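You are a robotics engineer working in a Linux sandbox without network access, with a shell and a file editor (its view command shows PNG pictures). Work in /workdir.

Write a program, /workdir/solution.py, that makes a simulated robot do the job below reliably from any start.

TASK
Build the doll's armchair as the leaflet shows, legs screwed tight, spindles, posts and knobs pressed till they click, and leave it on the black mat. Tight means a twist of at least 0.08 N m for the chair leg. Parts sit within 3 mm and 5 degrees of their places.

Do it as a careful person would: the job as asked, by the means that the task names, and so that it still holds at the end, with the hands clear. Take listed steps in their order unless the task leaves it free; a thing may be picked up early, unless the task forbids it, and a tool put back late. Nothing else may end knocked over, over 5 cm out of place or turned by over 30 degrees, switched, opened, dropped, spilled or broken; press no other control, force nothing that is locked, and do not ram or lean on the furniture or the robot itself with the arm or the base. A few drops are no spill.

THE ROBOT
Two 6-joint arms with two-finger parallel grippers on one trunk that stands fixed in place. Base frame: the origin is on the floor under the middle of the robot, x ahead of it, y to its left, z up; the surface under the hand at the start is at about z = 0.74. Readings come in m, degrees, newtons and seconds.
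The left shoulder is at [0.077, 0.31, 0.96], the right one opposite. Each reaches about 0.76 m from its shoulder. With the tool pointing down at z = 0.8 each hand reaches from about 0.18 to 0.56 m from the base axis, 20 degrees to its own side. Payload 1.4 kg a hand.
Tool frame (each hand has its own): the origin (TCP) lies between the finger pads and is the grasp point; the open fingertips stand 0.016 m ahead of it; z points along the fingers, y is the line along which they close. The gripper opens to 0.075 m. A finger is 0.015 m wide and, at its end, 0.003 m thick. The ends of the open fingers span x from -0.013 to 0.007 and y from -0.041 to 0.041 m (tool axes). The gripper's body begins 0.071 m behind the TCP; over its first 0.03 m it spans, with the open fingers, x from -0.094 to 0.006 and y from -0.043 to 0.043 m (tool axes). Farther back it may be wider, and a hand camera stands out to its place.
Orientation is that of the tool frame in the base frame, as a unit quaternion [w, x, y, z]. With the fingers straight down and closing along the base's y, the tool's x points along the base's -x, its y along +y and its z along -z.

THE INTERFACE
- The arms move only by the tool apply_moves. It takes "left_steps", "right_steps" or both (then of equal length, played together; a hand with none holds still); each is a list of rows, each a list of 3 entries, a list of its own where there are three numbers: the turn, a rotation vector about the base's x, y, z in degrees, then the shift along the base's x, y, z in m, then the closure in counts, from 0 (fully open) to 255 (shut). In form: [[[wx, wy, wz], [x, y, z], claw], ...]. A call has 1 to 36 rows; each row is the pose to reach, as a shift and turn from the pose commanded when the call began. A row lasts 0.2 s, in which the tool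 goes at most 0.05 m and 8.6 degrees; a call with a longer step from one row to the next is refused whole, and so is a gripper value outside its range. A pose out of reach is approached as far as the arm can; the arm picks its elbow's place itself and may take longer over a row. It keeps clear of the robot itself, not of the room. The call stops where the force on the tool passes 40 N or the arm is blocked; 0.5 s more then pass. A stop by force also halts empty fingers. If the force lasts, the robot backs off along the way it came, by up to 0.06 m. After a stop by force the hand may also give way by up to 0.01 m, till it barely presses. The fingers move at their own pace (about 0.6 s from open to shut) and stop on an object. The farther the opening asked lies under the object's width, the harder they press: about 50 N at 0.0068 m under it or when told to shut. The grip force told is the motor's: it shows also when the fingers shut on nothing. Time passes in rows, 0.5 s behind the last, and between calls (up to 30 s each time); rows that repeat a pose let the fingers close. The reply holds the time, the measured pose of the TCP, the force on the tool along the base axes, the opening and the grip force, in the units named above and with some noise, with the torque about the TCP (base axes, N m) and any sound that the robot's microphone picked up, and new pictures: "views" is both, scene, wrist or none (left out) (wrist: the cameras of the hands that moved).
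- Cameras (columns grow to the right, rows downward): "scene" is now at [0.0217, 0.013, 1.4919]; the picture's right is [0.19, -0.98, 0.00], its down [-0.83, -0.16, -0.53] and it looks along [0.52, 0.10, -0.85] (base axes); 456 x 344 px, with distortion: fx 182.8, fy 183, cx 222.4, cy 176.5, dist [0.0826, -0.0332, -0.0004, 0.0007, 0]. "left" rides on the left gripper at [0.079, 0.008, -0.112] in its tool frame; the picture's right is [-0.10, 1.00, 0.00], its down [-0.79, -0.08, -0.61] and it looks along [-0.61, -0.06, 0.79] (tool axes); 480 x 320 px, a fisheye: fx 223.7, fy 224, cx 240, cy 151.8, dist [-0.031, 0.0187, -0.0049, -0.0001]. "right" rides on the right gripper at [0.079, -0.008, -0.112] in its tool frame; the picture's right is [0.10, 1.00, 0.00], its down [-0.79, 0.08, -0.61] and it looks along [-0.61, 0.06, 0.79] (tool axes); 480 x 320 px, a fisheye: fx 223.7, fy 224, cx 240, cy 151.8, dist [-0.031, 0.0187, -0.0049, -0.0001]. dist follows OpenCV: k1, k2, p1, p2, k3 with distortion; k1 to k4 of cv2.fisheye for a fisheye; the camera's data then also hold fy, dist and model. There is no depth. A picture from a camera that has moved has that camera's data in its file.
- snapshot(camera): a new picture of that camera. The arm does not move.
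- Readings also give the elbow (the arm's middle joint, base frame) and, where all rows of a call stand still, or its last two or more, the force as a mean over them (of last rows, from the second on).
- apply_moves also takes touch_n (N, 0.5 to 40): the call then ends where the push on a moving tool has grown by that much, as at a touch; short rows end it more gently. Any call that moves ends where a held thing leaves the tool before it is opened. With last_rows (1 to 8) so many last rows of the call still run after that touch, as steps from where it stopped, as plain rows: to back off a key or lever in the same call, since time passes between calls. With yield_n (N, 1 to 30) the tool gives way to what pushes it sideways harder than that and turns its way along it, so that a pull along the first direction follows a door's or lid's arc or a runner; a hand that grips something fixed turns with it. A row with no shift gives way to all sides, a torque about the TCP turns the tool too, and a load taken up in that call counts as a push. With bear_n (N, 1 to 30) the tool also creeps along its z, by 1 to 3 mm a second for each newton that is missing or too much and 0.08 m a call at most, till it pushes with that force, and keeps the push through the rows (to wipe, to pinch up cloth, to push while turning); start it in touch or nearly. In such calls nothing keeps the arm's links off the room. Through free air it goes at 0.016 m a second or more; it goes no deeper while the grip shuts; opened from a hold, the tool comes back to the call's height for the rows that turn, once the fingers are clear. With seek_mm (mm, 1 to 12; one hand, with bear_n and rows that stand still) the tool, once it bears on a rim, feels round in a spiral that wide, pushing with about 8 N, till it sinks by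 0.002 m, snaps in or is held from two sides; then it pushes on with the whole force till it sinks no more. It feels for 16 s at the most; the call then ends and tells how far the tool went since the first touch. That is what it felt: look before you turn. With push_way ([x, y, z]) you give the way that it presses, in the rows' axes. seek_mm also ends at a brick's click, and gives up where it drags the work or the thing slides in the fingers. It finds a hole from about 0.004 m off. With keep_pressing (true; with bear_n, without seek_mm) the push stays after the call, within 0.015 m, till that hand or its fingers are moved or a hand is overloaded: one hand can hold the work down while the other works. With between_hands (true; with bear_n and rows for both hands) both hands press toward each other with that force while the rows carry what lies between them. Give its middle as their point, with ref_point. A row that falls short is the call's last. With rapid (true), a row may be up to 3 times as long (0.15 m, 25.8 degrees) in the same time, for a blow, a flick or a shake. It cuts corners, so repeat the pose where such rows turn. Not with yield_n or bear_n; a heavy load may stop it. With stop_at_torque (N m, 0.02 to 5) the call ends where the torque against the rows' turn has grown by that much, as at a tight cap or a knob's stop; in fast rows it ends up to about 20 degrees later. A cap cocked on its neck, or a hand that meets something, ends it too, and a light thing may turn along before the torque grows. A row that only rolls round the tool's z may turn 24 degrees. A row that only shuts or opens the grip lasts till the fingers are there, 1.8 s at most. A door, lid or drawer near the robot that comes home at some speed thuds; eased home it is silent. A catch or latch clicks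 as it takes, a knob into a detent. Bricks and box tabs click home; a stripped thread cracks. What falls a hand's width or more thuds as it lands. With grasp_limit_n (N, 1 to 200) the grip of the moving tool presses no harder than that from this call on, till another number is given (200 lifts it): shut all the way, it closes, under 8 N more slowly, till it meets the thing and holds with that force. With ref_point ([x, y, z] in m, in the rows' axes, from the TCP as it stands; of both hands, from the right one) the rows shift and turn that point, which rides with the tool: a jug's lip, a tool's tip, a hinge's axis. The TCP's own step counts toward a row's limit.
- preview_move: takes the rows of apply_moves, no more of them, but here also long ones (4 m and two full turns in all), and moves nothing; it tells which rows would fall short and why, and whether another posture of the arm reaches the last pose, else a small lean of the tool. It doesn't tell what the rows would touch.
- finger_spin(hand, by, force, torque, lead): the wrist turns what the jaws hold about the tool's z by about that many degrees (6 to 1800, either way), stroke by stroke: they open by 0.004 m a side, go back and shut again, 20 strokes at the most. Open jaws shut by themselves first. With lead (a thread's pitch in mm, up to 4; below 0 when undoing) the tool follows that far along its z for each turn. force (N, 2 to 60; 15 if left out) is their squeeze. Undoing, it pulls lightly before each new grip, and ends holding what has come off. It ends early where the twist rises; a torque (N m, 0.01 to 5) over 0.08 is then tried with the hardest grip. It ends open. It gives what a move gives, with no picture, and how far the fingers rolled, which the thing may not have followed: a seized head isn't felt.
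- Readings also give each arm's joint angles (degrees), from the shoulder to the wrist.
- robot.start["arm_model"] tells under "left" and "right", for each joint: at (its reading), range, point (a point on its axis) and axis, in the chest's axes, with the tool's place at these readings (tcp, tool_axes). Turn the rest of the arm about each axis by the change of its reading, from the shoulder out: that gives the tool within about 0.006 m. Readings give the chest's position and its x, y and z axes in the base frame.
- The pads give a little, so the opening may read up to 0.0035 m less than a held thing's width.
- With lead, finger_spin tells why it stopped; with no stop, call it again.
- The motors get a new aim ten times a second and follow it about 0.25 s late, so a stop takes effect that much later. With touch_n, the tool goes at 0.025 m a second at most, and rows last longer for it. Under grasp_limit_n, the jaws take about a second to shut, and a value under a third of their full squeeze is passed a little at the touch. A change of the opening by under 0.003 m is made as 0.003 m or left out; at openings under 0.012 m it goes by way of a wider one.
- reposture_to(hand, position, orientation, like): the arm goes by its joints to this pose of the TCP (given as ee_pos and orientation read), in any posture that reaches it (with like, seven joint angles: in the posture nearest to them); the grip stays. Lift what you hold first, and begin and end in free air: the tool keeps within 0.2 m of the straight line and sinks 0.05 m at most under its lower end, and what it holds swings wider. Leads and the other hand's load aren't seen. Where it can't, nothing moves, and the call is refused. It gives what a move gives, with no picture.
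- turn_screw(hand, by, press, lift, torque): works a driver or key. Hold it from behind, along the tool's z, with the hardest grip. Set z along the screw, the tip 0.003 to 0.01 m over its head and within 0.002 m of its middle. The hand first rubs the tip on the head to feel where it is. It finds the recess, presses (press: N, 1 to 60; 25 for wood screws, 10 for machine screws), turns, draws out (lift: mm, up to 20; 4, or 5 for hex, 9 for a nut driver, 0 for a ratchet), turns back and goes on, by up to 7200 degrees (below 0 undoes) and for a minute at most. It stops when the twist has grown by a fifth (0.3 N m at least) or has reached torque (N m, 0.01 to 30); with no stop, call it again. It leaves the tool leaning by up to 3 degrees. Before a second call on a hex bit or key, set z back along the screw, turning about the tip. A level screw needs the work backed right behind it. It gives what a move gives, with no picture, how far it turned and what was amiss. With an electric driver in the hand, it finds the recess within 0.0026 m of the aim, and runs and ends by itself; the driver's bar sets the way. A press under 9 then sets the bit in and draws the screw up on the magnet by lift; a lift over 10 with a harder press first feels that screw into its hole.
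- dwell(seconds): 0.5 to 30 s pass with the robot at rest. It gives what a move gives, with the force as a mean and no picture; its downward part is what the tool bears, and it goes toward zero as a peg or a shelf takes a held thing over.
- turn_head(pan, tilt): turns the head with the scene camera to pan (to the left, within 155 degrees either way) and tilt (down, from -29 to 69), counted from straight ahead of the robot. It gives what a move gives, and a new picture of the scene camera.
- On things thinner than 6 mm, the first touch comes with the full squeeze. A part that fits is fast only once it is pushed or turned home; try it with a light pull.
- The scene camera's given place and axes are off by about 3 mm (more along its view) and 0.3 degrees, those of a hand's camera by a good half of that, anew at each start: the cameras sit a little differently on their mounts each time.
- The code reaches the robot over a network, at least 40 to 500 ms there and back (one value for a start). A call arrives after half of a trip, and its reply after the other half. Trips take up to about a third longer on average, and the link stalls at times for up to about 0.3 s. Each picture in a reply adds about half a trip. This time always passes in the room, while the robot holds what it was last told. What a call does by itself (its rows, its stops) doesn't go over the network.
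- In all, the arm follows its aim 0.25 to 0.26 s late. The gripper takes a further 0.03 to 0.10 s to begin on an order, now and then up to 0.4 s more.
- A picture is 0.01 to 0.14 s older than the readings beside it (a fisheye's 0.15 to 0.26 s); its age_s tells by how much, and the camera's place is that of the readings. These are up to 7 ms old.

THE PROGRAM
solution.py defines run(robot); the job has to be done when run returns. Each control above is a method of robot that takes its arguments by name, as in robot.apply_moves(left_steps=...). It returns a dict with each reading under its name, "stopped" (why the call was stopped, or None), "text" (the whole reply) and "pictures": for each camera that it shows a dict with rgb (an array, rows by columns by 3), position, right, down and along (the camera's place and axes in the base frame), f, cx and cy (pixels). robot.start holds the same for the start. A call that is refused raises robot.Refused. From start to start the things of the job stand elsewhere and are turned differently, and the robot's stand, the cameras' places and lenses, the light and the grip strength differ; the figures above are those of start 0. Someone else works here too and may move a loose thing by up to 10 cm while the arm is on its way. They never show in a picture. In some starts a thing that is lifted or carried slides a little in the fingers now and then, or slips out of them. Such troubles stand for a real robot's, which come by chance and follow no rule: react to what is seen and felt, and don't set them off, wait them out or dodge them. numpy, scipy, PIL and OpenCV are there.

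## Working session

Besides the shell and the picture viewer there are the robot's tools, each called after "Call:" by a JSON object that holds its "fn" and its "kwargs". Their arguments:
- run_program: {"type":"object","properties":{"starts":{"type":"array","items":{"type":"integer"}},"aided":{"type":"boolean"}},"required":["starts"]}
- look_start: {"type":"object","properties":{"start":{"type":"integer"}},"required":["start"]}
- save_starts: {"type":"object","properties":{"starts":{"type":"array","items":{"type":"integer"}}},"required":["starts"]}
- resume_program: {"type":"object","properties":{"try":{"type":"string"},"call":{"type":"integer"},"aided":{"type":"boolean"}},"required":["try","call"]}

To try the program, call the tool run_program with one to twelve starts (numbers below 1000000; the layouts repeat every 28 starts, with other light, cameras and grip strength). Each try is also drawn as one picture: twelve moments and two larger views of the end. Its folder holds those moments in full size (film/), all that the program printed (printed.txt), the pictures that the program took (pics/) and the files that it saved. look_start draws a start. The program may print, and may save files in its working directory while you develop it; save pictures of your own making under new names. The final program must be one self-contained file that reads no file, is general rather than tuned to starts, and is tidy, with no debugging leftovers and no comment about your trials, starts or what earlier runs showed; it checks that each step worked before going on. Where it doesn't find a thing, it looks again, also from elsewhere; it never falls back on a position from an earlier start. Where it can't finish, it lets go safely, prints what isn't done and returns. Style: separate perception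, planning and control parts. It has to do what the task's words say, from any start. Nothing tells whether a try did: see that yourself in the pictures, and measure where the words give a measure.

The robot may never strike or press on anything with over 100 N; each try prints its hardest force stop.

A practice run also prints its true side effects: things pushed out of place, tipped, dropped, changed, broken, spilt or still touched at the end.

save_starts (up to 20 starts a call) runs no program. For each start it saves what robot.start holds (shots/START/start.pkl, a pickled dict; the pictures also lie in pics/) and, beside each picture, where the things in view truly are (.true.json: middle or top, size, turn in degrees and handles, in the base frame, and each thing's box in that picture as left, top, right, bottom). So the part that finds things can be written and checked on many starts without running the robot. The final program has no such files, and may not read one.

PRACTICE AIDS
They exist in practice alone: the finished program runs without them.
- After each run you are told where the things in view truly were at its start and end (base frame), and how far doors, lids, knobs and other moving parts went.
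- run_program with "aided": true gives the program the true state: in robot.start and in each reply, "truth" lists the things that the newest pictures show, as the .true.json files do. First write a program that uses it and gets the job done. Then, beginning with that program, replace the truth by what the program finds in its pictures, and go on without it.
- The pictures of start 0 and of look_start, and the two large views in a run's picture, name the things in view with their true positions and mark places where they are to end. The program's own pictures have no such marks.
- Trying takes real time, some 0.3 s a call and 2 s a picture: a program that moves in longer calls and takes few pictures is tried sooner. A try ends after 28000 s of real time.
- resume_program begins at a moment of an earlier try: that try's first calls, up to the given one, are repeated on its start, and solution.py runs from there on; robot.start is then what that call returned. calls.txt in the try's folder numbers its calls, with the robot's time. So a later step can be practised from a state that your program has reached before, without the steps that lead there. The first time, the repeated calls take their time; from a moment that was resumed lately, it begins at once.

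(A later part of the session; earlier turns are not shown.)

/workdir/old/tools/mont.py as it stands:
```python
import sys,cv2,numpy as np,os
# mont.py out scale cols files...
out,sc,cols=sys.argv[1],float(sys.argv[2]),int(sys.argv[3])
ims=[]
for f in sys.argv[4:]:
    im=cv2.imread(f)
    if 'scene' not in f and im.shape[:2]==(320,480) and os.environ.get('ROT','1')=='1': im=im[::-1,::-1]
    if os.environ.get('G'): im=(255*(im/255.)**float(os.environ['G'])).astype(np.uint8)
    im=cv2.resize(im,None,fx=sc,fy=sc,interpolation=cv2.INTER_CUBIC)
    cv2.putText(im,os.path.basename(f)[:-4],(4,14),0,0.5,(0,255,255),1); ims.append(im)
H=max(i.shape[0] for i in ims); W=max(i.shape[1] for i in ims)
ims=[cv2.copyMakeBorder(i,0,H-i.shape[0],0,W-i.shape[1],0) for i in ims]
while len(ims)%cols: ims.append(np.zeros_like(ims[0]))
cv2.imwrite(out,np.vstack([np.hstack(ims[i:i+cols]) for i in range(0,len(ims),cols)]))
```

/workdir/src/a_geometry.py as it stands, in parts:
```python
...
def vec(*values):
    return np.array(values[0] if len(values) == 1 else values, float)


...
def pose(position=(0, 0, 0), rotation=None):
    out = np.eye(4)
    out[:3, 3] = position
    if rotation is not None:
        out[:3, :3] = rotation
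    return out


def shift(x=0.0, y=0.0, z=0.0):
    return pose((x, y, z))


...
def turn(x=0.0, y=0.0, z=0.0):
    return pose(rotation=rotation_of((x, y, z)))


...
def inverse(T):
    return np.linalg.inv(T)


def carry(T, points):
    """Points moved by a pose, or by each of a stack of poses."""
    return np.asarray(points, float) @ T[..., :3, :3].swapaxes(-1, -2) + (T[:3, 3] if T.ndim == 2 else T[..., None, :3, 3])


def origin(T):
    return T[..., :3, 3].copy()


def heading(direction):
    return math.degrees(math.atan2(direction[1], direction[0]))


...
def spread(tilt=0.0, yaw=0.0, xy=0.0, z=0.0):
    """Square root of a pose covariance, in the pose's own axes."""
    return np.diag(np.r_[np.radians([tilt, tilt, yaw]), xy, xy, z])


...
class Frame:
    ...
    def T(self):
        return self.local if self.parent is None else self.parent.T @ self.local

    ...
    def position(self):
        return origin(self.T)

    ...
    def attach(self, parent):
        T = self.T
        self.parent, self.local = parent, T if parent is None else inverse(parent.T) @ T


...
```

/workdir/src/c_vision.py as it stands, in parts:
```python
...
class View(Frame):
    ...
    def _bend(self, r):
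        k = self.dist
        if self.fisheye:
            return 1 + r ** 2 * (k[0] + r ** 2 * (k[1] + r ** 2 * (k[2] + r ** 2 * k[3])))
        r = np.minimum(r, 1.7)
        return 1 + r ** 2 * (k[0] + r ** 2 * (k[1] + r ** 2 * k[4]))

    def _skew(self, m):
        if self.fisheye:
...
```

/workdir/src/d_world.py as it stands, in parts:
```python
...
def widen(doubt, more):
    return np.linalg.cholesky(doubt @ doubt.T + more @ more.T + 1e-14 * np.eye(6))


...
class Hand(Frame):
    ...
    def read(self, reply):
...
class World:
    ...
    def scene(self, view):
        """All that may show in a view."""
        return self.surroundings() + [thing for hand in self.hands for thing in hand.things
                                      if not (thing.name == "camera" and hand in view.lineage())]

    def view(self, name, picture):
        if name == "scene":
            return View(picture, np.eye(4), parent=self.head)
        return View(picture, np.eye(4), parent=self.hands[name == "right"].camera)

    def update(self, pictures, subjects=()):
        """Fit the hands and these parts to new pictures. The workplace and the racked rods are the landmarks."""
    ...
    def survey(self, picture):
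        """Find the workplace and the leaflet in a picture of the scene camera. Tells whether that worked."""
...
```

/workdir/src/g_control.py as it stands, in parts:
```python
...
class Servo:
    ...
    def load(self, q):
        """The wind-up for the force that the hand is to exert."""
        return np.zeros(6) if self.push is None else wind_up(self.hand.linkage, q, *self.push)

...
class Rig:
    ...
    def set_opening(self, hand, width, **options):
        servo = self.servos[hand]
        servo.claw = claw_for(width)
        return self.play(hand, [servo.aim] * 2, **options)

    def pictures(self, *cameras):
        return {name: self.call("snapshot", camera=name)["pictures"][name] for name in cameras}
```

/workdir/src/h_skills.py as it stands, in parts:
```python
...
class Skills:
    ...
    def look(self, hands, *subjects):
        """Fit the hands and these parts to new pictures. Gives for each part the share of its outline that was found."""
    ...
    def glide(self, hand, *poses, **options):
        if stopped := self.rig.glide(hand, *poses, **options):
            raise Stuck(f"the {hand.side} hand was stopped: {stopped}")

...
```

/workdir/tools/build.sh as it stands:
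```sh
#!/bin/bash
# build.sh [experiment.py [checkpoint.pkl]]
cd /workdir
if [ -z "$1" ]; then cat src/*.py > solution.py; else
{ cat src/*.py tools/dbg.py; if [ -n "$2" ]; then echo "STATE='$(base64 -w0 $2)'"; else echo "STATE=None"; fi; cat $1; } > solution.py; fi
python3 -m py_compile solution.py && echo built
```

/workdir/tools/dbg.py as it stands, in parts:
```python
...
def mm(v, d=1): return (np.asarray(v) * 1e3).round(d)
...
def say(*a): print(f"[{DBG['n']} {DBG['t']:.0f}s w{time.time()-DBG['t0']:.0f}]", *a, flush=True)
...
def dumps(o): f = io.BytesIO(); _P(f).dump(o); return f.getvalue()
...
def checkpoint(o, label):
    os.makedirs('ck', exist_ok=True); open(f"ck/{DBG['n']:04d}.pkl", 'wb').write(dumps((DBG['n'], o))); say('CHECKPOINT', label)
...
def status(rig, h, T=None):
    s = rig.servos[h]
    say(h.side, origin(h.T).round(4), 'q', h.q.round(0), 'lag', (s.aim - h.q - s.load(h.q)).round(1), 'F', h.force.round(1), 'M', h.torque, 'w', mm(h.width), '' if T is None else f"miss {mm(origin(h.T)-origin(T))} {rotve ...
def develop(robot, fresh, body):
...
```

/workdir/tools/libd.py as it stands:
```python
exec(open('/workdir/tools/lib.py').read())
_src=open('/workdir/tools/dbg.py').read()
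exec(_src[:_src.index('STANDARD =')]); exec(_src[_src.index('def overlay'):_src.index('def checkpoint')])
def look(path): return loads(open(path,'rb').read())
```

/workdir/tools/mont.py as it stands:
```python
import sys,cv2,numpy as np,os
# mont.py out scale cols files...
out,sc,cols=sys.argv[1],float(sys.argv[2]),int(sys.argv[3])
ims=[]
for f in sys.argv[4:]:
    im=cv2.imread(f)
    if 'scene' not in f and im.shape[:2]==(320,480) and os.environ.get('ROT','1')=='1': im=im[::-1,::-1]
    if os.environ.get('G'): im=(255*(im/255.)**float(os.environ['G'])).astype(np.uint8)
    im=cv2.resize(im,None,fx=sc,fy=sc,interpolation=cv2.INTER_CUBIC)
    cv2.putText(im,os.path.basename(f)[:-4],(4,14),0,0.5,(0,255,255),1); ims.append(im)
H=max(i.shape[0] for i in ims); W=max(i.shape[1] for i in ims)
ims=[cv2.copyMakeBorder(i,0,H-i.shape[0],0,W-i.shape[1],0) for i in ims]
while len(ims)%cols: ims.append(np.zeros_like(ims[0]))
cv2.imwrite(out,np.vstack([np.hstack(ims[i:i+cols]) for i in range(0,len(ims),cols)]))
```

```bash
cd /workdir && grep '^\[' runs/008_start3/printed.txt | cut -c1-190 | head -42; grep -n "stopped\|sound\|heard" runs/008_start3/printed.txt | cut -c1-200; python3 tools/mont.py view/a.png 0.6 1 $(ls runs/008_start3/look/*.jpg | tail -4 | head -2)
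```

```text
[46 0s w4] plan left [0.359  0.0523 0.7603]
[50 77s w15] look left 0.90/441 | l r[ 0.41 -1.76 -0.7 ] t[ 3.3 -1.4 -1.2] | leg r[ 0.11  0.12 -0.  ] t[-0.5  0.   0. ]
[52 80s w19] look left 0.90/443 | l r[ 0.01 -0.21 -0.02] t[ 0.   0.6 -0.1] | leg r[-0.1   0.15  0.  ] t[-0.3 -0.1  0. ]
[54 83s w24] left [0.538  0.2721 0.8045] q [-11.  54.  66.  58.   4.  81.] lag [-0.1  1.  -0.  -0.2 -0.1  0. ] F [ 1.4 -0.1  1.9] M [-0.04  0.09  0.02] w 21.6 
[55 86s w29] left [0.5354 0.2725 0.8402] q [-11.  52.  62.  65.   4.  81.] lag [-0.2 -0.8 -1.3  0.6  0.1 -0.1] F [-1.5  1.  -2. ] M [-0.03 -0.01 -0.01] w 21.6 
[56 86s w31] look left 0.91/362 | l r[ 0.07 -0.01 -0.02] t[-0.2 -0.1  0.5] | leg r[ 0.52 -0.48 -0.  ] t[0.4 0.5 1.1]
[56 86s w31] [0.7057]
[60 96s w56] look left+right 0.87/845 0.80/775 | l r[-0.06  0.13 -0.12] t[-1.  -0.1  1. ] | r r[ 0.76 -0.44 -0.66] t[-5.   0.2 -2.7] | leg r[ 0. -0. -0.] t[ 0.1 -0.  -0.3] | seat r[ 0.09  0.
[60 96s w56] [0.751  0.6957]
[60 96s w56] tip r[-0.16  0.89 -0.32] t[-0.2 -0.6 25.8]
[60 96s w56] left [0.3578 0.0523 0.8434] q [-42.  41.  81.  58.   3.   1.] lag [-0.4  0.1  1.  -1.2 -0.4 -0.5] F [1.2 0.3 0.1] M [ 0.    0.   -0.03] w 21.6 
[61 98s w60] tip r[0.14 0.21 0.05] t[-0.9 -0.  15. ]
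[61 98s w60] left [0.357  0.0534 0.8326] q [-42.  40.  83.  54.   3.   1.] lag [-0.2 -0.6  0.5 -0.8  0.3 -0.4] F [ 2.6 -3.   0.6] M [ 0.01  0.02 -0.03] w 21.6 
[63 98s w63] look left+right 0.89/856 0.80/772 | l r[ 0.04 -0.    0.04] t[-0.5 -0.6  0.4] | r r[0.02 0.01 0.  ] t[ 0.1 -0.2 -0. ] | leg r[-0.05  0.09 -0.  ] t[-0.  -0.1 -0.1] | seat r[0.03 0
[63 98s w63] [0.7348 0.7281]
[63 98s w63] tip r[0.02 0.29 0.1 ] t[-0.4 -0.7 14.6]
[63 98s w63] left [0.357  0.0526 0.8322] q [-42.  40.  83.  54.   3.   1.] lag [-0.2 -0.6  0.5 -0.8  0.3 -0.4] F [ 2.6 -3.   0.6] M [ 0.01  0.02 -0.03] w 21.6 
[63 98s w63] tip r[0.02 0.29 0.1 ] t[-0.4 -0.7 14.6]
[63 98s w63] left [0.357  0.0526 0.8322] q [-42.  40.  83.  54.   3.   1.] lag [-0.2 -0.6  0.5 -0.8  0.3 -0.4] F [ 2.6 -3.   0.6] M [ 0.01  0.02 -0.03] w 21.6 
[63 98s w63] CHECKPOINT above stud
[64 100s w66] tip r[ 0.02  0.   -0.12] t[-0.1 -0.3 11.2]
[64 100s w66] left [0.3572 0.0529 0.8288] q [-42.  41.  84.  53.   3.   1.] lag [ 0.3  0.3  0.6 -1.   0.2  0.3] F [-1.3  1.1  0.8] M [0.02 0.02 0.01] w 21.6 
[65 102s w70] tip r[ 0.02  0.15 -0.12] t[-0.5 -0.3  3.4]
[65 102s w70] left [0.3571 0.0531 0.8211] q [-42.  41.  85.  52.   3.   1.] lag [ 0.3  0.8  0.5 -0.7  0.1 -0. ] F [-1.1  2.8  1.2] M [-0.07  0.14  0.05] w 21.6 
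[66 103s w73] tip r[ 0.02  0.   -0.05] t[0.2 0.2 3.1]
[66 103s w73] left [0.3578 0.0532 0.8207] q [-42.  41.  85.  52.   3.   1.] lag [ 0.3  1.3  0.8 -1.4  0.1 -0.4] F [-1.4  1.2  3.2] M [ 0.02  0.09 -0.02] w 21.6 
[67 105s w77] tip r[ 0.02 -0.02 -0.05] t[0.3 0.2 2.9]
[67 105s w77] left [0.3579 0.0531 0.8205] q [-42.  41.  85.  52.   3.   1.] lag [ 0.2  1.6  1.2 -2.  -0.  -0.6] F [-0.2  0.3  6. ] M [0.03 0.1  0.  ] w 21.6 
[69 105s w81] look left+right 0.88/848 0.80/748 | l r[-0.08 -0.02  0.08] t[-0.   0.3 -0.4] | r r[ 0.14  0.01 -0.01] t[ 0.1 -0.5 -0.1] | leg r[-0.23 -0.08  0.  ] t[ 0.1 -0.2 -0. ] | seat r[ 0
[69 105s w81] [0.6849 0.7265]
[69 105s w81] tip r[-0.14 -0.16 -0.31] t[0.8 0.7 3.2]
[69 105s w81] left [0.3581 0.0533 0.8209] q [-42.  41.  85.  52.   3.   1.] lag [ 0.2  1.6  1.2 -2.  -0.  -0.6] F [-0.2  0.3  6. ] M [0.03 0.1  0.  ] w 21.6 
[69 105s w81] CHECKPOINT on stud
[70 117s w101] finger_spin fingers rolled: 12.0 | strokes: 2 | stopped: the twist at the wrist rose to the torque asked for
[70 117s w101] left [0.3574 0.0541 0.8213] q [-43.  41.  85.  52.   3.  13.] lag [-0.1  0.3 -0.1 -0.1  0.  -0.1] F [-1.6  1.5 -0.3] M [-0.03 -0.01 -0.01] w 35.2 
[71 117s w103] look right 0.81/694 | r r[-0.04  0.02 -0.04] t[ 0.3  0.3 -0.1] | seat r[ 0.04  0.02 -0.57] t[-0.7 -0.3  0.1]
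[73 187s w205] finger_spin fingers rolled: 93.0 | strokes: 5
[73 187s w205] left [0.3611 0.0516 0.7985] q [-48.  33. 105.  42.   4. 118.] lag [-0.1  0.3 -0.1 -0.1  0.  -0.1] F [-0.3  0.9  1.1] M [ 0.07 -0.05 -0.01] w 75.0 
[74 187s w207] look right 0.82/647 | r r[-0.03 -0.01 -0.06] t[-0.   0.1 -0.1] | seat r[0.07 0.06 5.88] t[-7.4 -1.8  0.1]
[75 187s w208] END
34:[70 117s w101] finger_spin fingers rolled: 12.0 | strokes: 2 | stopped: the twist at the wrist rose to the torque asked for
59:stopped: the twist at the wrist rose to the torque asked for
```

View /workdir/view/a.png

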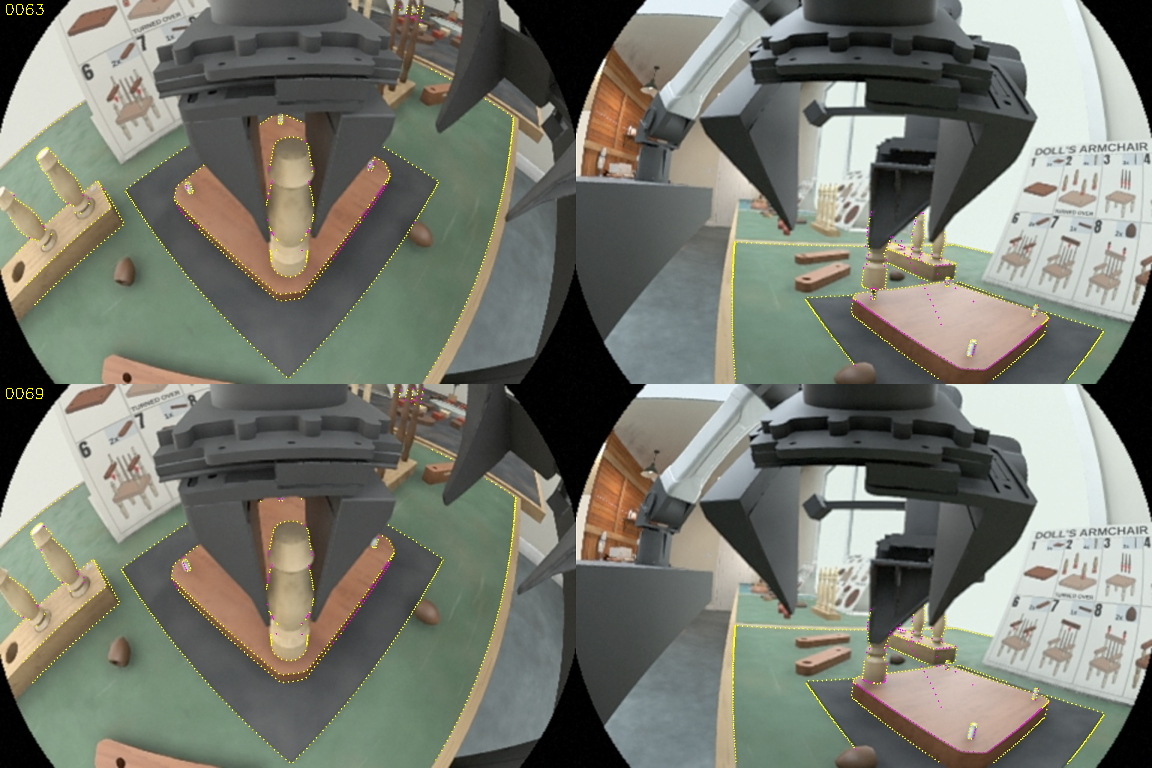

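```bash
cd /workdir && python3 - <<'EOF'
def sub(path,a,b,n=1):
    s=open(path).read(); assert a in s,(path,a); open(path,'w').write(s.replace(a,b,n))
sub('src/c_vision.py','''        if self.fisheye:
            return 1 + r ** 2 * (k[0] + r ** 2 * (k[1] + r ** 2 * (k[2] + r ** 2 * k[3])))
        r = np.minimum(r, 1.7)
''','''        r = np.minimum(r, 1.7)
        if self.fisheye:
            return 1 + r ** 2 * (k[0] + r ** 2 * (k[1] + r ** 2 * (k[2] + r ** 2 * k[3])))
''')
EOF
cat > tools/sub.py <<'EOF'
def sub(path,a,b,n=1):
    s=open(path).read(); assert a in s,(path,a); open(path,'w').write(s.replace(a,b,n))
def between(path,a,b,new):
    s=open(path).read(); i=s.index(a); j=s.index(b,i) if b else len(s); open(path,'w').write(s[:i]+new+s[j:])
EOF
cat > exp.py <<'EOF'
def fresh(robot): return None
def body(o):
    k,place=o; rig=k.rig; w=rig.world; L,R=w.hands; h=L; leg=h.held; s=rig.servos[h]
    g=inverse(leg.local); base=place
    def tool(a,z): return w.chair.T@base@shift(z=z)@turn(z=a)@g
    def tip(): T=inverse(w.chair.T@base)@h.T@inverse(g); say('tip',mm(origin(T)),'turn %.1f'%heading(T[:3,0]),'tilt',T[:2,2].round(3),'seat',mm(w.chair.position[:2]),'%.1f'%heading(w.chair.T[:3,0])); status(rig,h)
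    a=0
    for stroke in range(7):
        s.push=(vec(0,0,-2.0),origin(leg.local))
        z=carry(inverse(w.chair.T@base),origin(h.T@inverse(g)))[2]
        for b in ((-45,-90) if stroke<6 else (-45,)):
            if b<a: rig.glide(h,*[tool(x,z-0.0005) for x in np.linspace(a,b,5)[1:]],step=0.012,free=False); a=b; tip()
        k.look([L,R],leg,w.chair); tip(); g=inverse(leg.local); z=carry(inverse(w.chair.T@base),leg.position)[2]
        a=heading((inverse(w.chair.T@base)@leg.T)[:3,0])
        s.push=None; rig.glide(h,h.T,free=False)
        rig.set_opening(h,0.040); h.held=None; leg.attach(w.chair)
        rig.glide(h,*[tool(x,z) for x in np.linspace(a,30,6)[1:]],step=0.02); a=30
        k.look([L,R],w.chair); rig.glide(h,tool(a,z)); rig.set_opening(h,0); tip(); leg.parent=h; leg.local=inverse(h.T)@tool(a,z)@inverse(g); h.held=leg; g=inverse(leg.local)
def run(robot): develop(robot,fresh,body)
EOF
tools/build.sh exp.py runs/008_start3/ck/0069.pkl
```

```text
built
```

Call:
{"fn": "resume_program", "kwargs": {"try": "008_start3", "call": 69}}

```text
start 3: the program ran to its end; ended at 236 s after 82 calls; force stops 0; side effects: chair leg is still touched; picture: runs/009_start3/film.png
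truly, at the start (base frame, m): black mat top [0.43, -0.012, 0.742], turned -90.0 degrees; chair seat middle [0.42, -0.006, 0.757], turned 94.0 degrees; chair arm middle [0.388, 0.298, 0.747], turned 114.0 degrees; chair arm middle [0.351, 0.179, 0.747], turned 131.0 degrees; crest rail middle [0.358, -0.37, 0.753], turned -111.0 degrees; chair leg middle [0.54, 0.327, 0.796], turned 90.0 degrees; chair leg middle [0.54, 0.271, 0.796], turned 90.0 degrees; chair leg middle [0.54, 0.215, 0.796], turned 90.0 degrees; chair leg middle [0.54, 0.159, 0.796], turned 90.0 degrees; dark back spindle middle [0.43, -0.202, 0.826], turned -90.0 degrees; dark back spindle middle [0.43, -0.247, 0.826], turned -90.0 degrees; dark back spindle middle [0.43, -0.293, 0.826], turned -90.0 degrees; tall back post middle [0.54, -0.296, 0.84], turned -90.0 degrees; tall back post middle [0.54, -0.345, 0.84], turned -90.0 degrees; short arm post middle [0.54, -0.2, 0.789], turned -90.0 degrees; short arm post middle [0.54, -0.248, 0.789], turned -90.0 degrees
truly, at the end (base frame, m): black mat top [0.43, -0.012, 0.742], turned -90.0 degrees; chair seat middle [0.418, -0.005, 0.757], turned 90.0 degrees; chair arm middle [0.388, 0.298, 0.747], turned 114.0 degrees; chair arm middle [0.351, 0.179, 0.747], turned 131.0 degrees; crest rail middle [0.358, -0.37, 0.753], turned -111.0 degrees; chair leg middle [0.54, 0.327, 0.796], turned 90.0 degrees; chair leg middle [0.363, 0.059, 0.811], turned 93.0 degrees; chair leg middle [0.54, 0.215, 0.796], turned 90.0 degrees; chair leg middle [0.54, 0.159, 0.796], turned 90.0 degrees; dark back spindle middle [0.43, -0.202, 0.826], turned -90.0 degrees; dark back spindle middle [0.43, -0.247, 0.826], turned -90.0 degrees; dark back spindle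 middle [0.43, -0.293, 0.826], turned -90.0 degrees; tall back post middle [0.54, -0.296, 0.84], turned -90.0 degrees; tall back post middle [0.54, -0.345, 0.84], turned -90.0 degrees; short arm post middle [0.54, -0.2, 0.789], turned -90.0 degrees; short arm post middle [0.54, -0.248, 0.789], turned -90.0 degrees
1
[130 206s w276] left [0.3608 0.0671 0.8226] q [-47.  40.  87.  54.   8.  43.] lag [-0.6 -0.9  0.9 -1.2  0.4  0.7] F [ 3.6 -2.2  2. ] M [-0.18  0.18  0.08] w 21.3 
[131 210s w287] tip [0.2 2.4 2.3] turn -89.7 tilt [-0.005 -0.011] seat [417.1  -6.5] 1.1
[131 210s w287] left [0.3679 0.0645 0.8227] q [-50.  31. 103.  42.  11.  86.] lag [-0.4 -0.6  0.3 -0.5 -0.1  0.6] F [ 2.7 -2.7  1.3] M [0.06 0.18 0.06] w 21.3 
[133 210s w290] look left+right 0.90/741 0.82/731 | l r[0.02 0.07 0.1 ] t[0.2 0.2 0.3] | r r[-0.01 -0.01 -0.01] t[-0.  -0.1 -0.1] | leg r[-0.18 -0.73  0.06] t[ 1.5 -0.1  0. ] | seat r[-0.03  0.18  0.44] t[ 0.2  0.2 -0.3]
[133 210s w290] tip [0.1 2.1 1.9] turn -89.4 tilt [-0.002 -0.01 ] seat [417.3  -6.7] 0.7
[133 210s w290] left [0.3682 0.0645 0.8224] q [-50.  31. 103.  42.  11.  86.] lag [-0.4 -0.6  0.3 -0.5 -0.1  0.6] F [ 2.7 -2.7  1.3] M [0.06 0.18 0.06] w 21.3 
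[139 218s w305] look left+right 0.89/1134 0.82/736 | l r[-0.13  0.08  0.02] t[-0.4 -0.2  1. ] | r r[ 0.01 -0.01 -0.01] t[0.1 0.2 0.1] | seat r[ 0.01 -0.15 -0.03] t[-0.3 -0.   0.3]
[141 222s w309] tip [-0.7 -0.1  1.1] turn 30.0 tilt [0.002 0.002] seat [417.   -6.7] 0.7
[141 222s w309] left [0.35   0.0597 0.8213] q [-38.  44.  81.  60.   1. -22.] lag [ 0.3 -0.8  0.4 -0.2 -0.4  0.2] F [ 1.6 -2.  -0.4] M [ 0.02  0.01 -0.03] w 21.3 
[142 226s w321] tip [-0.2  0.7  2.8] turn -44.9 tilt [0.001 0.001] seat [417.   -6.7] 0.7
[142 226s w321] left [0.361  0.0681 0.8223] q [-47.  41.  87.  54.   9.  44.] lag [-0.5 -0.7  0.7 -1.1  0.5  0.3] F [ 3.7 -3.2  1.5] M [-0.02  0.23  0.08] w 21.3 
[144 226s w325] look left+right 0.90/585 0.82/731 | l r[-0.17  0.13  0.09] t[ 0.2 -0.3  0.5] | r r[ 0.   -0.02 -0.01] t[-0.1  0.   0. ] | leg r[-0.11 -0.33  0.14] t[ 0.7  0.2 -0.6] | seat r[0.06 0.01 0.12] t[ 0.  -0.4  0. ]
[144 226s w325] tip [-0.4  0.4  2.3] turn -44.9 tilt [ 0.    -0.002] seat [417.   -6.3] 0.6
[144 226s w325] left [0.3607 0.0684 0.8217] q [-47.  41.  87.  54.   9.  44.] lag [-0.5 -0.7  0.7 -1.1  0.5  0.3] F [ 3.7 -3.2  1.5] M [-0.02  0.23  0.08] w 21.3 
[149 232s w337] look left+right 0.90/1127 0.82/738 | l r[-0.27 -0.04  0.06] t[-0.3  0.1  0.7] | r r[ 0.01 -0.01  0.01] t[ 0. -0. -0.] | seat r[ 0.06 -0.1   0.08] t[-0.2  0.1  0. ]
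[151 236s w342] tip [-2.2 -0.4  2.4] turn 30.0 tilt [0.006 0.005] seat [416.8  -6.4] 0.5
[151 236s w342] left [0.3484 0.0611 0.8227] q [-38.  45.  80.  61.   1. -21.] lag [ 0.3 -0.7 -0.1 -0.4 -0.3  0.1] F [ 0.7 -1.2 -0.2] M [ 0.01 -0.01 -0.02] w 21.2 
[151 236s w342] END
```

```bash
cd /workdir && grep 'tip\|apply_moves\|left \[' runs/009_start3/printed.txt | cut -d']' -f2- | paste - - | sed 's/tilt \[[^]]*\]//; s/left \[[^]]*\] q \[[^]]*\]//' | cut -c1-190; grep -v '^\[' runs/009_start3/printed.txt | head; python3 - <<'EOF'
import glob,os
fs=sorted(glob.glob('/workdir/runs/009_start3/pics/*right.png')); print(len(fs))
os.system('cd /workdir; python3 tools/crop.py view/a.png 4 7 '+' '.join(f+':225,200,275,260' for f in fs[-14:]))
EOF
```

```text
 tip [-0.2  0.7  3.7] turn -44.8  seat [418.6  -7.5] 4.3	  lag [-0.5 -0.4  0.5 -0.9  0.4  0.5] F [ 5.5 -5.7  1.7] M [0.1  0.21 0.06] w 21.6 
 tip [-0.9  1.7  3.3] turn -89.9  seat [418.6  -7.5] 4.3	  lag [-0.4 -0.1 -0.  -0.5  0.   0.5] F [ 3.2 -2.7  2. ] M [-0.05  0.04  0.07] w 21.6 
 tip [0.5 1.  2.9] turn -90.1  seat [418.8  -7.8] 4.2	  lag [-0.4 -0.1 -0.  -0.5  0.   0.5] F [ 3.2 -2.7  2. ] M [-0.05  0.04  0.07] w 21.6 
 tip [-7.1 -1.1  1.8] turn 30.2  seat [418.5  -7.7] 4.1	  lag [ 0.3 -0.7  0.1 -0.6  0.3 -0.3] F [ 2.5 -3.1 -0.5] M [ 0.05 -0.05 -0.08] w 21.6 
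 tip [-2.4  1.2  3.4] turn -44.4  seat [418.5  -7.7] 4.1	  lag [-0.4 -0.7  0.9 -1.5  0.1  1. ] F [ 2.6 -1.6  1.7] M [-0.12 -0.11  0.04] w 21.6 
 tip [-2.9  3.2  2.8] turn -89.5  seat [418.5  -7.7] 4.1	  lag [-0.4 -0.5  0.3 -1.  -0.3  0.9] F [ 1.9 -1.6  3.1] M [ 0.01 -0.02  0.05] w 21.6 
 tip [-2.1  1.8  2.7] turn -89.4  seat [418.8  -7.1] 3.6	  lag [-0.4 -0.5  0.3 -1.  -0.3  0.9] F [ 1.9 -1.6  3.1] M [ 0.01 -0.02  0.05] w 21.6 
 tip [-1.4 -1.2  0.8] turn 30.0  seat [418.4  -7. ] 3.2	  lag [ 0.4 -0.8  0.3 -0.2 -0.3  0.4] F [ 2.5 -3.  -0.4] M [ 0.11 -0.02 -0.01] w 21.6 
 tip [-0.5  0.7  2.8] turn -44.6  seat [418.4  -7. ] 3.2	  lag [-0.5 -0.3  0.2 -0.6  0.4  0.7] F [ 1.  -0.1  0.1] M [-0.03  0.08  0.06] w 21.6 
 tip [-1.1  1.3  2.6] turn -89.6  seat [418.4  -7. ] 3.2	  lag [-0.4 -0.4  0.3 -0.8  0.1  0.8] F [ 1.7 -2.6  3.1] M [0.   0.01 0.07] w 21.6 
 tip [0.3 0.3 2.3] turn -89.5  seat [418.2  -6.1] 2.8	  lag [-0.4 -0.4  0.3 -0.8  0.1  0.8] F [ 1.7 -2.6  3.1] M [0.   0.01 0.07] w 21.6 
 tip [-0.  -0.1  1.7] turn 30.1  seat [417.9  -5.9] 2.7	  lag [ 0.3 -0.9  0.8 -0.9 -0.1 -0.5] F [ 2.2 -2.6 -0.1] M [ 0.05  0.04 -0.04] w 21.5 
 tip [0.2 1.5 2.4] turn -44.8  seat [417.9  -5.9] 2.7	  lag [-0.6 -0.7  0.6 -0.8  0.4  0.4] F [ 3.8 -2.6  2.6] M [-0.02  0.24  0.12] w 21.5 
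 tip [-0.1  2.   2.2] turn -89.8  seat [417.9  -5.9] 2.7	  lag [-0.4 -0.4  0.1 -0.3 -0.   0.5] F [ 3.4 -3.7  1.6] M [0.12 0.24 0.07] w 21.5 
 tip [0.1 1.1 1.7] turn -89.1  seat [417.8  -6.4] 1.9	  lag [-0.4 -0.4  0.1 -0.3 -0.   0.5] F [ 3.4 -3.7  1.6] M [0.12 0.24 0.07] w 21.5 
 tip [-0.3  0.3  5.7] turn 30.1  seat [417.1  -6.6] 1.7	  lag [ 0.2 -0.5 -0.3 -0.2 -0.  -0. ] F [-2.5  1.1 -0.8] M [ 0.    0.02 -0.01] w 21.5 
 tip [-0.3  1.3  2.9] turn -44.8  seat [417.1  -6.6] 1.7	  lag [-0.4 -0.6  0.5 -0.8  0.2  0.5] F [ 3.5 -2.6  2.4] M [-0.02  0.25  0.08] w 21.5 
 tip [-0.1  1.9  2.8] turn -89.8  seat [417.1  -6.6] 1.7	  lag [-0.3 -0.4  0.1 -0.4 -0.1  0.6] F [ 3.6 -2.7  1.9] M [0.   0.22 0.01] w 21.5 
 tip [-0.1  1.1  2.5] turn -89.4  seat [417.4  -6.5] 1.2	  lag [-0.3 -0.4  0.1 -0.4 -0.1  0.6] F [ 3.6 -2.7  1.9] M [0.   0.22 0.01] w 21.5 
 tip [-0.8 -0.4  4.9] turn 30.2  seat [417.1  -6.5] 1.1	  lag [ 0.3 -0.2 -0.3 -0.3 -0.2 -0.1] F [-0.5 -0.2  0. ] M [0.06 0.   0.  ] w 21.3 
 tip [-0.4  1.6  2.3] turn -44.4  seat [417.1  -6.5] 1.1	  lag [-0.6 -0.9  0.9 -1.2  0.4  0.7] F [ 3.6 -2.2  2. ] M [-0.18  0.18  0.08] w 21.3 
 tip [0.2 2.4 2.3] turn -89.7  seat [417.1  -6.5] 1.1	  lag [-0.4 -0.6  0.3 -0.5 -0.1  0.6] F [ 2.7 -2.7  1.3] M [0.06 0.18 0.06] w 21.3 
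 tip [0.1 2.1 1.9] turn -89.4  seat [417.3  -6.7] 0.7	  lag [-0.4 -0.6  0.3 -0.5 -0.1  0.6] F [ 2.7 -2.7  1.3] M [0.06 0.18 0.06] w 21.3 
 tip [-0.7 -0.1  1.1] turn 30.0  seat [417.   -6.7] 0.7	  lag [ 0.3 -0.8  0.4 -0.2 -0.4  0.2] F [ 1.6 -2.  -0.4] M [ 0.02  0.01 -0.03] w 21.3 
 tip [-0.2  0.7  2.8] turn -44.9  seat [417.   -6.7] 0.7	  lag [-0.5 -0.7  0.7 -1.1  0.5  0.3] F [ 3.7 -3.2  1.5] M [-0.02  0.23  0.08] w 21.3 
 tip [-0.4  0.4  2.3] turn -44.9  seat [417.   -6.3] 0.6	  lag [-0.5 -0.7  0.7 -1.1  0.5  0.3] F [ 3.7 -3.2  1.5] M [-0.02  0.23  0.08] w 21.3 
 tip [-2.2 -0.4  2.4] turn 30.0  seat [416.8  -6.4] 0.5	  lag [ 0.3 -0.7 -0.1 -0.4 -0.3  0.1] F [ 0.7 -1.2 -0.2] M [ 0.01 -0.01 -0.02] w 21.2 
15
```

View /workdir/view/a.png

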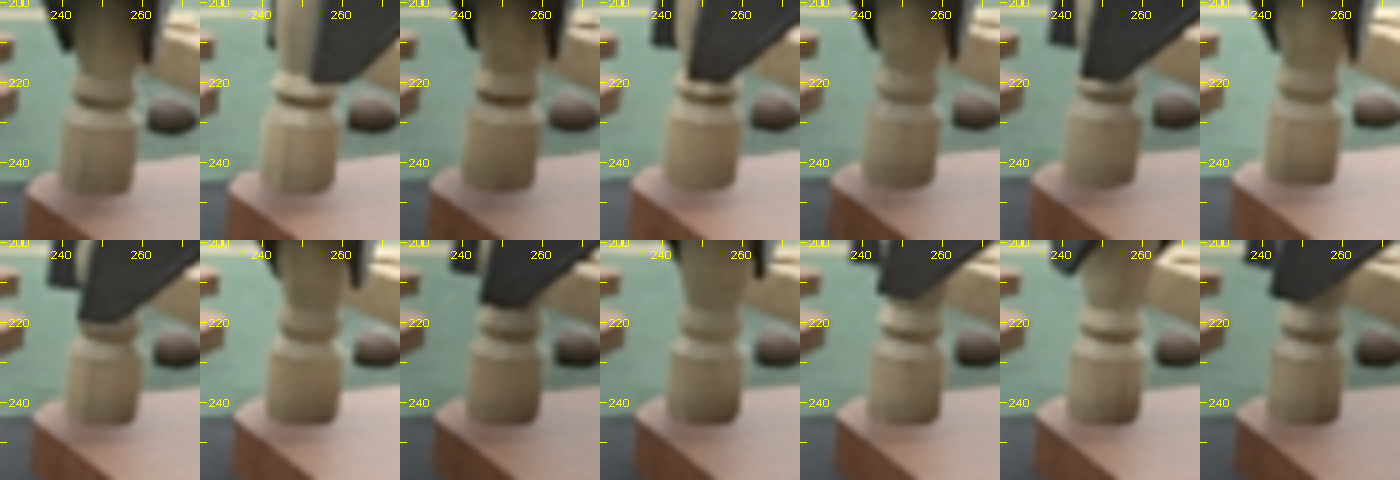

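```bash
cd /workdir && cat > exp.py <<'EOF'
def fresh(robot): return None
def body(o):
    k,place=o; rig=k.rig; w=rig.world; L,R=w.hands; h=L; leg=h.held; s=rig.servos[h]
    g=inverse(leg.local); base=place; total=0
    def tool(a,z): return w.chair.T@base@shift(z=z)@turn(z=a)@g
    def tip(): T=inverse(w.chair.T@base)@h.T@inverse(g); say('tip',total,mm(origin(T)),'turn %.1f'%heading(T[:3,0]),'seat',mm(w.chair.position[:2]),'%.1f'%heading(w.chair.T[:3,0]),'lag6 %.2f'%(s.aim-h.q-s.load(h.q))[5],'Mz',h.torque[2],'w',mm(h.width))
    a=0; z=0.003
    for stroke in range(9):
        s.push=(vec(0,0,-2.0),origin(leg.local))
        for b in ((-100,) if stroke<4 else (30,0,-30,-60,-90) if stroke>4 else (0,-50,-100)):
            rig.glide(h,*[tool(x,z) for x in np.linspace(a,b,int(a-b)//15+2)[1:]],step=0.02,free=False); total+=a-b; a=b; tip()
            if stroke>4: w.chair.doubt=widen(w.chair.doubt,spread(0,6,0.006,0)); k.look([R],w.chair)
        s.push=None; rig.glide(h,h.T,free=False)
        rig.set_opening(h,0.040); h.held=None; leg.attach(w.chair); leg.local=place@shift(z=z); leg.doubt=spread(0.1,0,0.0002,0.001)
        w.chair.doubt=widen(w.chair.doubt,spread(0,4,0.004,0)); k.look([L,R],w.chair); leg.state='mounted'
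        w.update(rig.pictures('right'),[w.chair,leg]); z=carry(inverse(place),origin(leg.local))[2]; say('height',total,mm(z,2))
        base=inverse(w.chair.T)@pose(origin(w.chair.T@place))@turn(z=heading((h.T@inverse(g))[:3,0])+100); a=-100
        if stroke==8: break
        rig.glide(h,*[tool(x,z) for x in np.linspace(a,70,12)[1:]],step=0.03); a=70
        k.look([L],w.chair); rig.glide(h,tool(a,z)); rig.set_opening(h,0); leg.parent=h; leg.local=inverse(g); h.held=leg
        if stroke==3: checkpoint((k,place),'mid')
    k.glide(h,h.T@shift(z=-0.07))
def run(robot): develop(robot,fresh,body)
EOF
tools/build.sh exp.py runs/008_start3/ck/0069.pkl
```

```text
built
```

Call:
{"fn": "resume_program", "kwargs": {"try": "008_start3", "call": 69}}

```text
start 3: the program ran to its end; ended at 301 s after 136 calls; force stops 0; side effects: chair knob on the floor; picture: runs/010_start3/film.png
truly, at the start (base frame, m): black mat top [0.43, -0.012, 0.742], turned -90.0 degrees; chair seat middle [0.42, -0.006, 0.757], turned 94.0 degrees; chair arm middle [0.388, 0.298, 0.747], turned 114.0 degrees; chair arm middle [0.351, 0.179, 0.747], turned 131.0 degrees; crest rail middle [0.358, -0.37, 0.753], turned -111.0 degrees; chair leg middle [0.54, 0.327, 0.796], turned 90.0 degrees; chair leg middle [0.54, 0.271, 0.796], turned 90.0 degrees; chair leg middle [0.54, 0.215, 0.796], turned 90.0 degrees; chair leg middle [0.54, 0.159, 0.796], turned 90.0 degrees; dark back spindle middle [0.43, -0.202, 0.826], turned -90.0 degrees; dark back spindle middle [0.43, -0.247, 0.826], turned -90.0 degrees; dark back spindle middle [0.43, -0.293, 0.826], turned -90.0 degrees; tall back post middle [0.54, -0.296, 0.84], turned -90.0 degrees; tall back post middle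 [0.54, -0.345, 0.84], turned -90.0 degrees; short arm post middle [0.54, -0.2, 0.789], turned -90.0 degrees; short arm post middle [0.54, -0.248, 0.789], turned -90.0 degrees
truly, at the end (base frame, m): black mat top [0.43, -0.012, 0.742], turned -90.0 degrees; chair seat middle [0.412, 0.115, 0.756], turned -175.0 degrees; chair arm middle [0.388, 0.298, 0.747], turned 114.0 degrees; chair arm middle [0.496, 0.225, 0.747], turned -175.0 degrees; crest rail middle [0.358, -0.37, 0.753], turned -111.0 degrees; chair leg middle [0.54, 0.327, 0.796], turned 90.0 degrees; chair leg middle [0.353, 0.055, 0.81], turned -130.0 degrees; chair leg middle [0.54, 0.215, 0.796], turned 90.0 degrees; chair leg middle [0.54, 0.159, 0.796], turned 90.0 degrees; dark back spindle middle [0.43, -0.202, 0.826], turned -90.0 degrees; dark back spindle middle [0.43, -0.247, 0.826], turned -90.0 degrees; dark back spindle middle [0.43, -0.293, 0.826], turned -90.0 degrees; tall back post middle [0.54, -0.296, 0.84], turned -90.0 degrees; tall back post middle [0.54, -0.345, 0.84], turned -90.0 degrees; short arm post middle [0.54, -0.2, 0.789], turned -90.0 degrees; short arm post middle [0.54, -0.248, 0.789], turned -90.0 degrees
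6 268s w401] apply_moves heard: thud, thud, thud
[176 268s w401] tip 1230 [ 2.2 -8.9  0.4] turn -58.8 seat [426.4 -19.7] 3.4 lag6 1.97 Mz 0.21 w 21.5
[177 268s w403] look right 0.46/644 | r r[-0.  0. -0.] t[-0.1  0.  -0.1] | seat r[ 0.02 -0.11  3.41] t[ 2.1 -2.6  0.1]
[178 270s w408] tip 1260 [-1.  -4.4  0.4] turn -88.8 seat [428.3 -17.1] 0.0 lag6 1.64 Mz 0.27 w 21.5
[179 270s w410] look right 0.48/643 | r r[ 0.   -0.01  0.  ] t[0.1 0.1 0. ] | seat r[ 0.02 -0.   -0.94] t[-1.6  0.2  0. ]
[183 273s w419] look left+right 0.52/763 0.49/697 | l r[ 0.19 -0.08  0.19] t[-0.2  0.3  0.8] | r r[ 0.    0.02 -0.01] t[ 0.2  0.  -0. ] | seat r[0.01 0.36 0.58] t[-2.   3.1 -0.6]
[184 273s w421] look right 0.49/697 | r r[ 0.  0. -0.] t[-0.  0. -0.] | seat r[ 0.03 -0.01 -0.07] t[ 0.1 -0.2  0.1] | leg r[ 0.   -0.03  0.  ] t[-0.   0.   0.3]
[184 273s w421] height 1260 0.88
[187 281s w432] look left 0.45/515 | l r[-0.25  0.08 -0.28] t[-0.3 -1.6 -0.4] | seat r[-0.21  0.16  0.73] t[ 0.2  0.5 -0.4]
[190 286s w442] tip 1300 [-8.2  5.7 -0.4] turn 30.2 seat [425.1 -20.6] -0.3 lag6 0.15 Mz 0.09 w 21.6
[191 286s w444] look right 0.56/652 | r r[ 0.01 -0.02 -0.  ] t[0.  0.1 0.1] | seat r[ 0.03 -0.02 -0.58] t[-2.6 -0.9  0.1]
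[192 288s w448] tip 1330 [-2.5  2.2 -0.4] turn 1.2 seat [422.5 -19.7] 0.3 lag6 1.39 Mz 0.15 w 21.6
[193 288s w449] look right 0.56/651 | r r[ 0.01 -0.01 -0.01] t[0.  0.1 0. ] | seat r[ 0.04 -0.06 -0.01] t[ 0.5 -0.3  0.1]
[194 290s w455] tip 1360 [-7.7  4.7 -0.5] turn -28.1 seat [423.  -19.4] 0.3 lag6 2.00 Mz 0.23 w 21.5
[195 290s w456] look right 0.55/670 | r r[ 0.01 -0.01  0.01] t[0.  0.1 0. ] | seat r[-0.01 -0.03 -0.04] t[-0.2  4.7  0. ]
[196 293s w463] tip 1390 [-12.8   9.5  -0.2] turn -56.5 seat [422.8 -24.2] 0.3 lag6 3.64 Mz 0.49 w 21.6
[197 293s w465] look right 0.55/667 | r r[ 0. -0.  0.] t[0.  0.1 0. ] | seat r[-0.01  0.05 -1.29] t[-1.4 -2.1 -0.1]
[198 295s w471] tip 1420 [-13.2  12.6  -0.1] turn -86.8 seat [421.3 -22. ] 1.6 lag6 3.50 Mz 0.4 w 21.6
[199 295s w472] look right 0.53/684 | r r[ 0.01 -0.01 -0.  ] t[-0.1  0.  -0. ] | seat r[ 0.08  0.06 -0.65] t[0.  4.6 0. ]
[203 298s w482] look left+right 0.46/566 0.49/757 | l r[-0.2   0.14 -0.12] t[ 0.4 -0.7  1.3] | r r[-0.01  0.02 -0.02] t[ 0.1 -0.  -0.1] | seat r[-0.31  0.04  4.03] t[0.7 9.9 0.2]
[204 298s w483] look right 0.49/763 | r r[-0.    0.   -0.01] t[ 0. -0.  0.] | seat r[-0.15 -0.01  0.01] t[-0.1  0.2 -0. ] | leg r[ 0.   -0.02 -0.  ] t[-0.1 -0.   0.6]
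[204 298s w483] height 1420 1.53
[205 301s w487] END
```

```bash
cd /workdir && grep 'tip\|apply_moves\|height' runs/010_start3/printed.txt | cut -d']' -f2- | cut -c1-150; grep -v '^\[' runs/010_start3/printed.txt | head
```

```text
 tip 100 [-0.9  1.8  3.3] turn -99.2 seat [418.6  -7.5] 4.3 lag6 1.19 Mz 0.07 w 21.6
 height 100 2.94
 tip 270 [-1.2  0.7  1.6] turn -99.6 seat [418.5  -7.4] 4.1 lag6 0.79 Mz 0.05 w 21.5
 height 270 2.54
 tip 440 [-0.4  1.3  1. ] turn -99.7 seat [418.   -6.9] 3.6 lag6 0.69 Mz 0.07 w 21.6
 height 440 2.06
 tip 610 [-1.   1.   1.3] turn -99.5 seat [417.8  -6.3] 3.2 lag6 0.90 Mz 0.06 w 21.5
 height 610 1.57
 tip 680 [-0.3  0.3  1.6] turn 0.4 seat [416.4  -6.1] 2.1 lag6 0.70 Mz 0.04 w 21.5
 tip 730 [-0.1  0.5  1.8] turn -49.6 seat [416.4  -6.1] 2.1 lag6 0.77 Mz 0.06 w 21.5
 tip 780 [-0.2  0.9  1.3] turn -99.7 seat [416.4  -6.1] 2.1 lag6 0.60 Mz 0.05 w 21.5
 height 780 1.23
 tip 820 [-1.2 -0.2  0.4] turn 30.7 seat [416.1  -5.5] 1.8 lag6 0.93 Mz 0.07 w 21.5
 tip 850 [-0.2  0.1  0.7] turn 0.5 seat [414.7  -5.7] 1.0 lag6 0.75 Mz 0.04 w 21.5
 tip 880 [ 0.1 -0.3  0.7] turn -29.4 seat [415.   -5.4] 0.9 lag6 0.86 Mz 0.07 w 21.5
 tip 910 [0.3 0.1 0.5] turn -60.0 seat [415.1  -5.3] 1.0 lag6 0.31 Mz 0.09 w 21.5
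 tip 940 [-0.1  0.2  0.5] turn -89.7 seat [415.3  -5.1] 1.0 lag6 0.66 Mz 0.05 w 21.5
 height 940 0.62
 tip 980 [-0.4  0.  -0.1] turn 30.5 seat [414.6  -5.4] 0.8 lag6 0.67 Mz 0.07 w 21.5
 tip 1010 [-0.1 -0.  -0. ] turn 0.3 seat [414.8  -4.8] 0.7 lag6 0.62 Mz 0.07 w 21.5
 tip 1040 [0.3 0.5 0.6] turn -29.9 seat [415.   -4.7] 0.7 lag6 0.39 Mz 0.08 w 21.5
 tip 1070 [ 0.3 -0.1  0.3] turn -59.1 seat [415.2  -4.4] 0.5 lag6 1.16 Mz 0.17 w 21.5
 tip 1100 [-1.1 -2.6  0.4] turn -89.0 seat [414.9  -4.5] 0.3 lag6 1.55 Mz 0.23 w 21.5
 height 1100 0.54
 tip 1140 [5.1 3.7 0. ] turn 31.9 seat [403.6 -13.8] -6.4 lag6 1.70 Mz 0.21 w 21.5
 tip 1170 [0.3 0.8 0.1] turn 0.8 seat [425.5 -16.1] -2.2 lag6 1.08 Mz 0.1 w 21.5
 tip 1200 [ 5.1 -4.6  0.5] turn -29.0 seat [425.2 -18.4] 3.6 lag6 1.45 Mz 0.12 w 21.5
 apply_moves heard: thud, thud, thud
 tip 1230 [ 2.2 -8.9  0.4] turn -58.8 seat [426.4 -19.7] 3.4 lag6 1.97 Mz 0.21 w 21.5
 tip 1260 [-1.  -4.4  0.4] turn -88.8 seat [428.3 -17.1] 0.0 lag6 1.64 Mz 0.27 w 21.5
 height 1260 0.88
 tip 1300 [-8.2  5.7 -0.4] turn 30.2 seat [425.1 -20.6] -0.3 lag6 0.15 Mz 0.09 w 21.6
 tip 1330 [-2.5  2.2 -0.4] turn 1.2 seat [422.5 -19.7] 0.3 lag6 1.39 Mz 0.15 w 21.6
 tip 1360 [-7.7  4.7 -0.5] turn -28.1 seat [423.  -19.4] 0.3 lag6 2.00 Mz 0.23 w 21.5
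 tip 1390 [-12.8   9.5  -0.2] turn -56.5 seat [422.8 -24.2] 0.3 lag6 3.64 Mz 0.49 w 21.6
 tip 1420 [-13.2  12.6  -0.1] turn -86.8 seat [421.3 -22. ] 1.6 lag6 3.50 Mz 0.4 w 21.6
 height 1420 1.53
```

```bash
cd /workdir && cat > tools/mkworlds.py <<'EOF'
exec(open('/workdir/tools/libd.py').read())
import os; os.makedirs('worlds',exist_ok=True)
for s in range(28):
    st=pickle.load(open(f'shots/{s}/start.pkl','rb')); w=World(st); w.survey(st['pictures']['scene']); v=w.view('scene',st['pictures']['scene'])
    T=json.load(open(glob.glob(f'shots/{s}/**/*scene.true.json',recursive=True)[0]))
    if s==0: print(json.dumps(T)[:700])
    pickle.dump((dumps(w),T),open(f'worlds/{s}.pkl','wb'))
EOF
python3 tools/mkworlds.py
```

```text
{"time_s": 0.0, "things": [{"name": "black mat", "top": [0.43, -0.012, 0.742], "size": [0.25, 0.25], "yaw": -90.0}, {"name": "chair seat", "centre": [0.429, -0.013, 0.757], "size": [0.168, 0.15, 0.029], "yaw": 90.0, "tilt": 180, "foot_top_z": [0.742, 0.771], "box": [225, 172, 264, 207]}, {"name": "chair arm", "centre": [0.588, -0.006, 0.747], "size": [0.03, 0.127, 0.014], "yaw": 4.0, "tilt": 0, "foot_top_z": [0.74, 0.754], "box": [235, 158, 261, 166]}, {"name": "chair arm", "centre": [0.378, 0.165, 0.747], "size": [0.03, 0.127, 0.014], "yaw": -130.0, "tilt": 0, "foot_top_z": [0.74, 0.754], "box": [192, 183, 217, 203]}, {"name": "crest rail", "centre": [0.247, -0.083, 0.753], "size": [0.16, 0
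```

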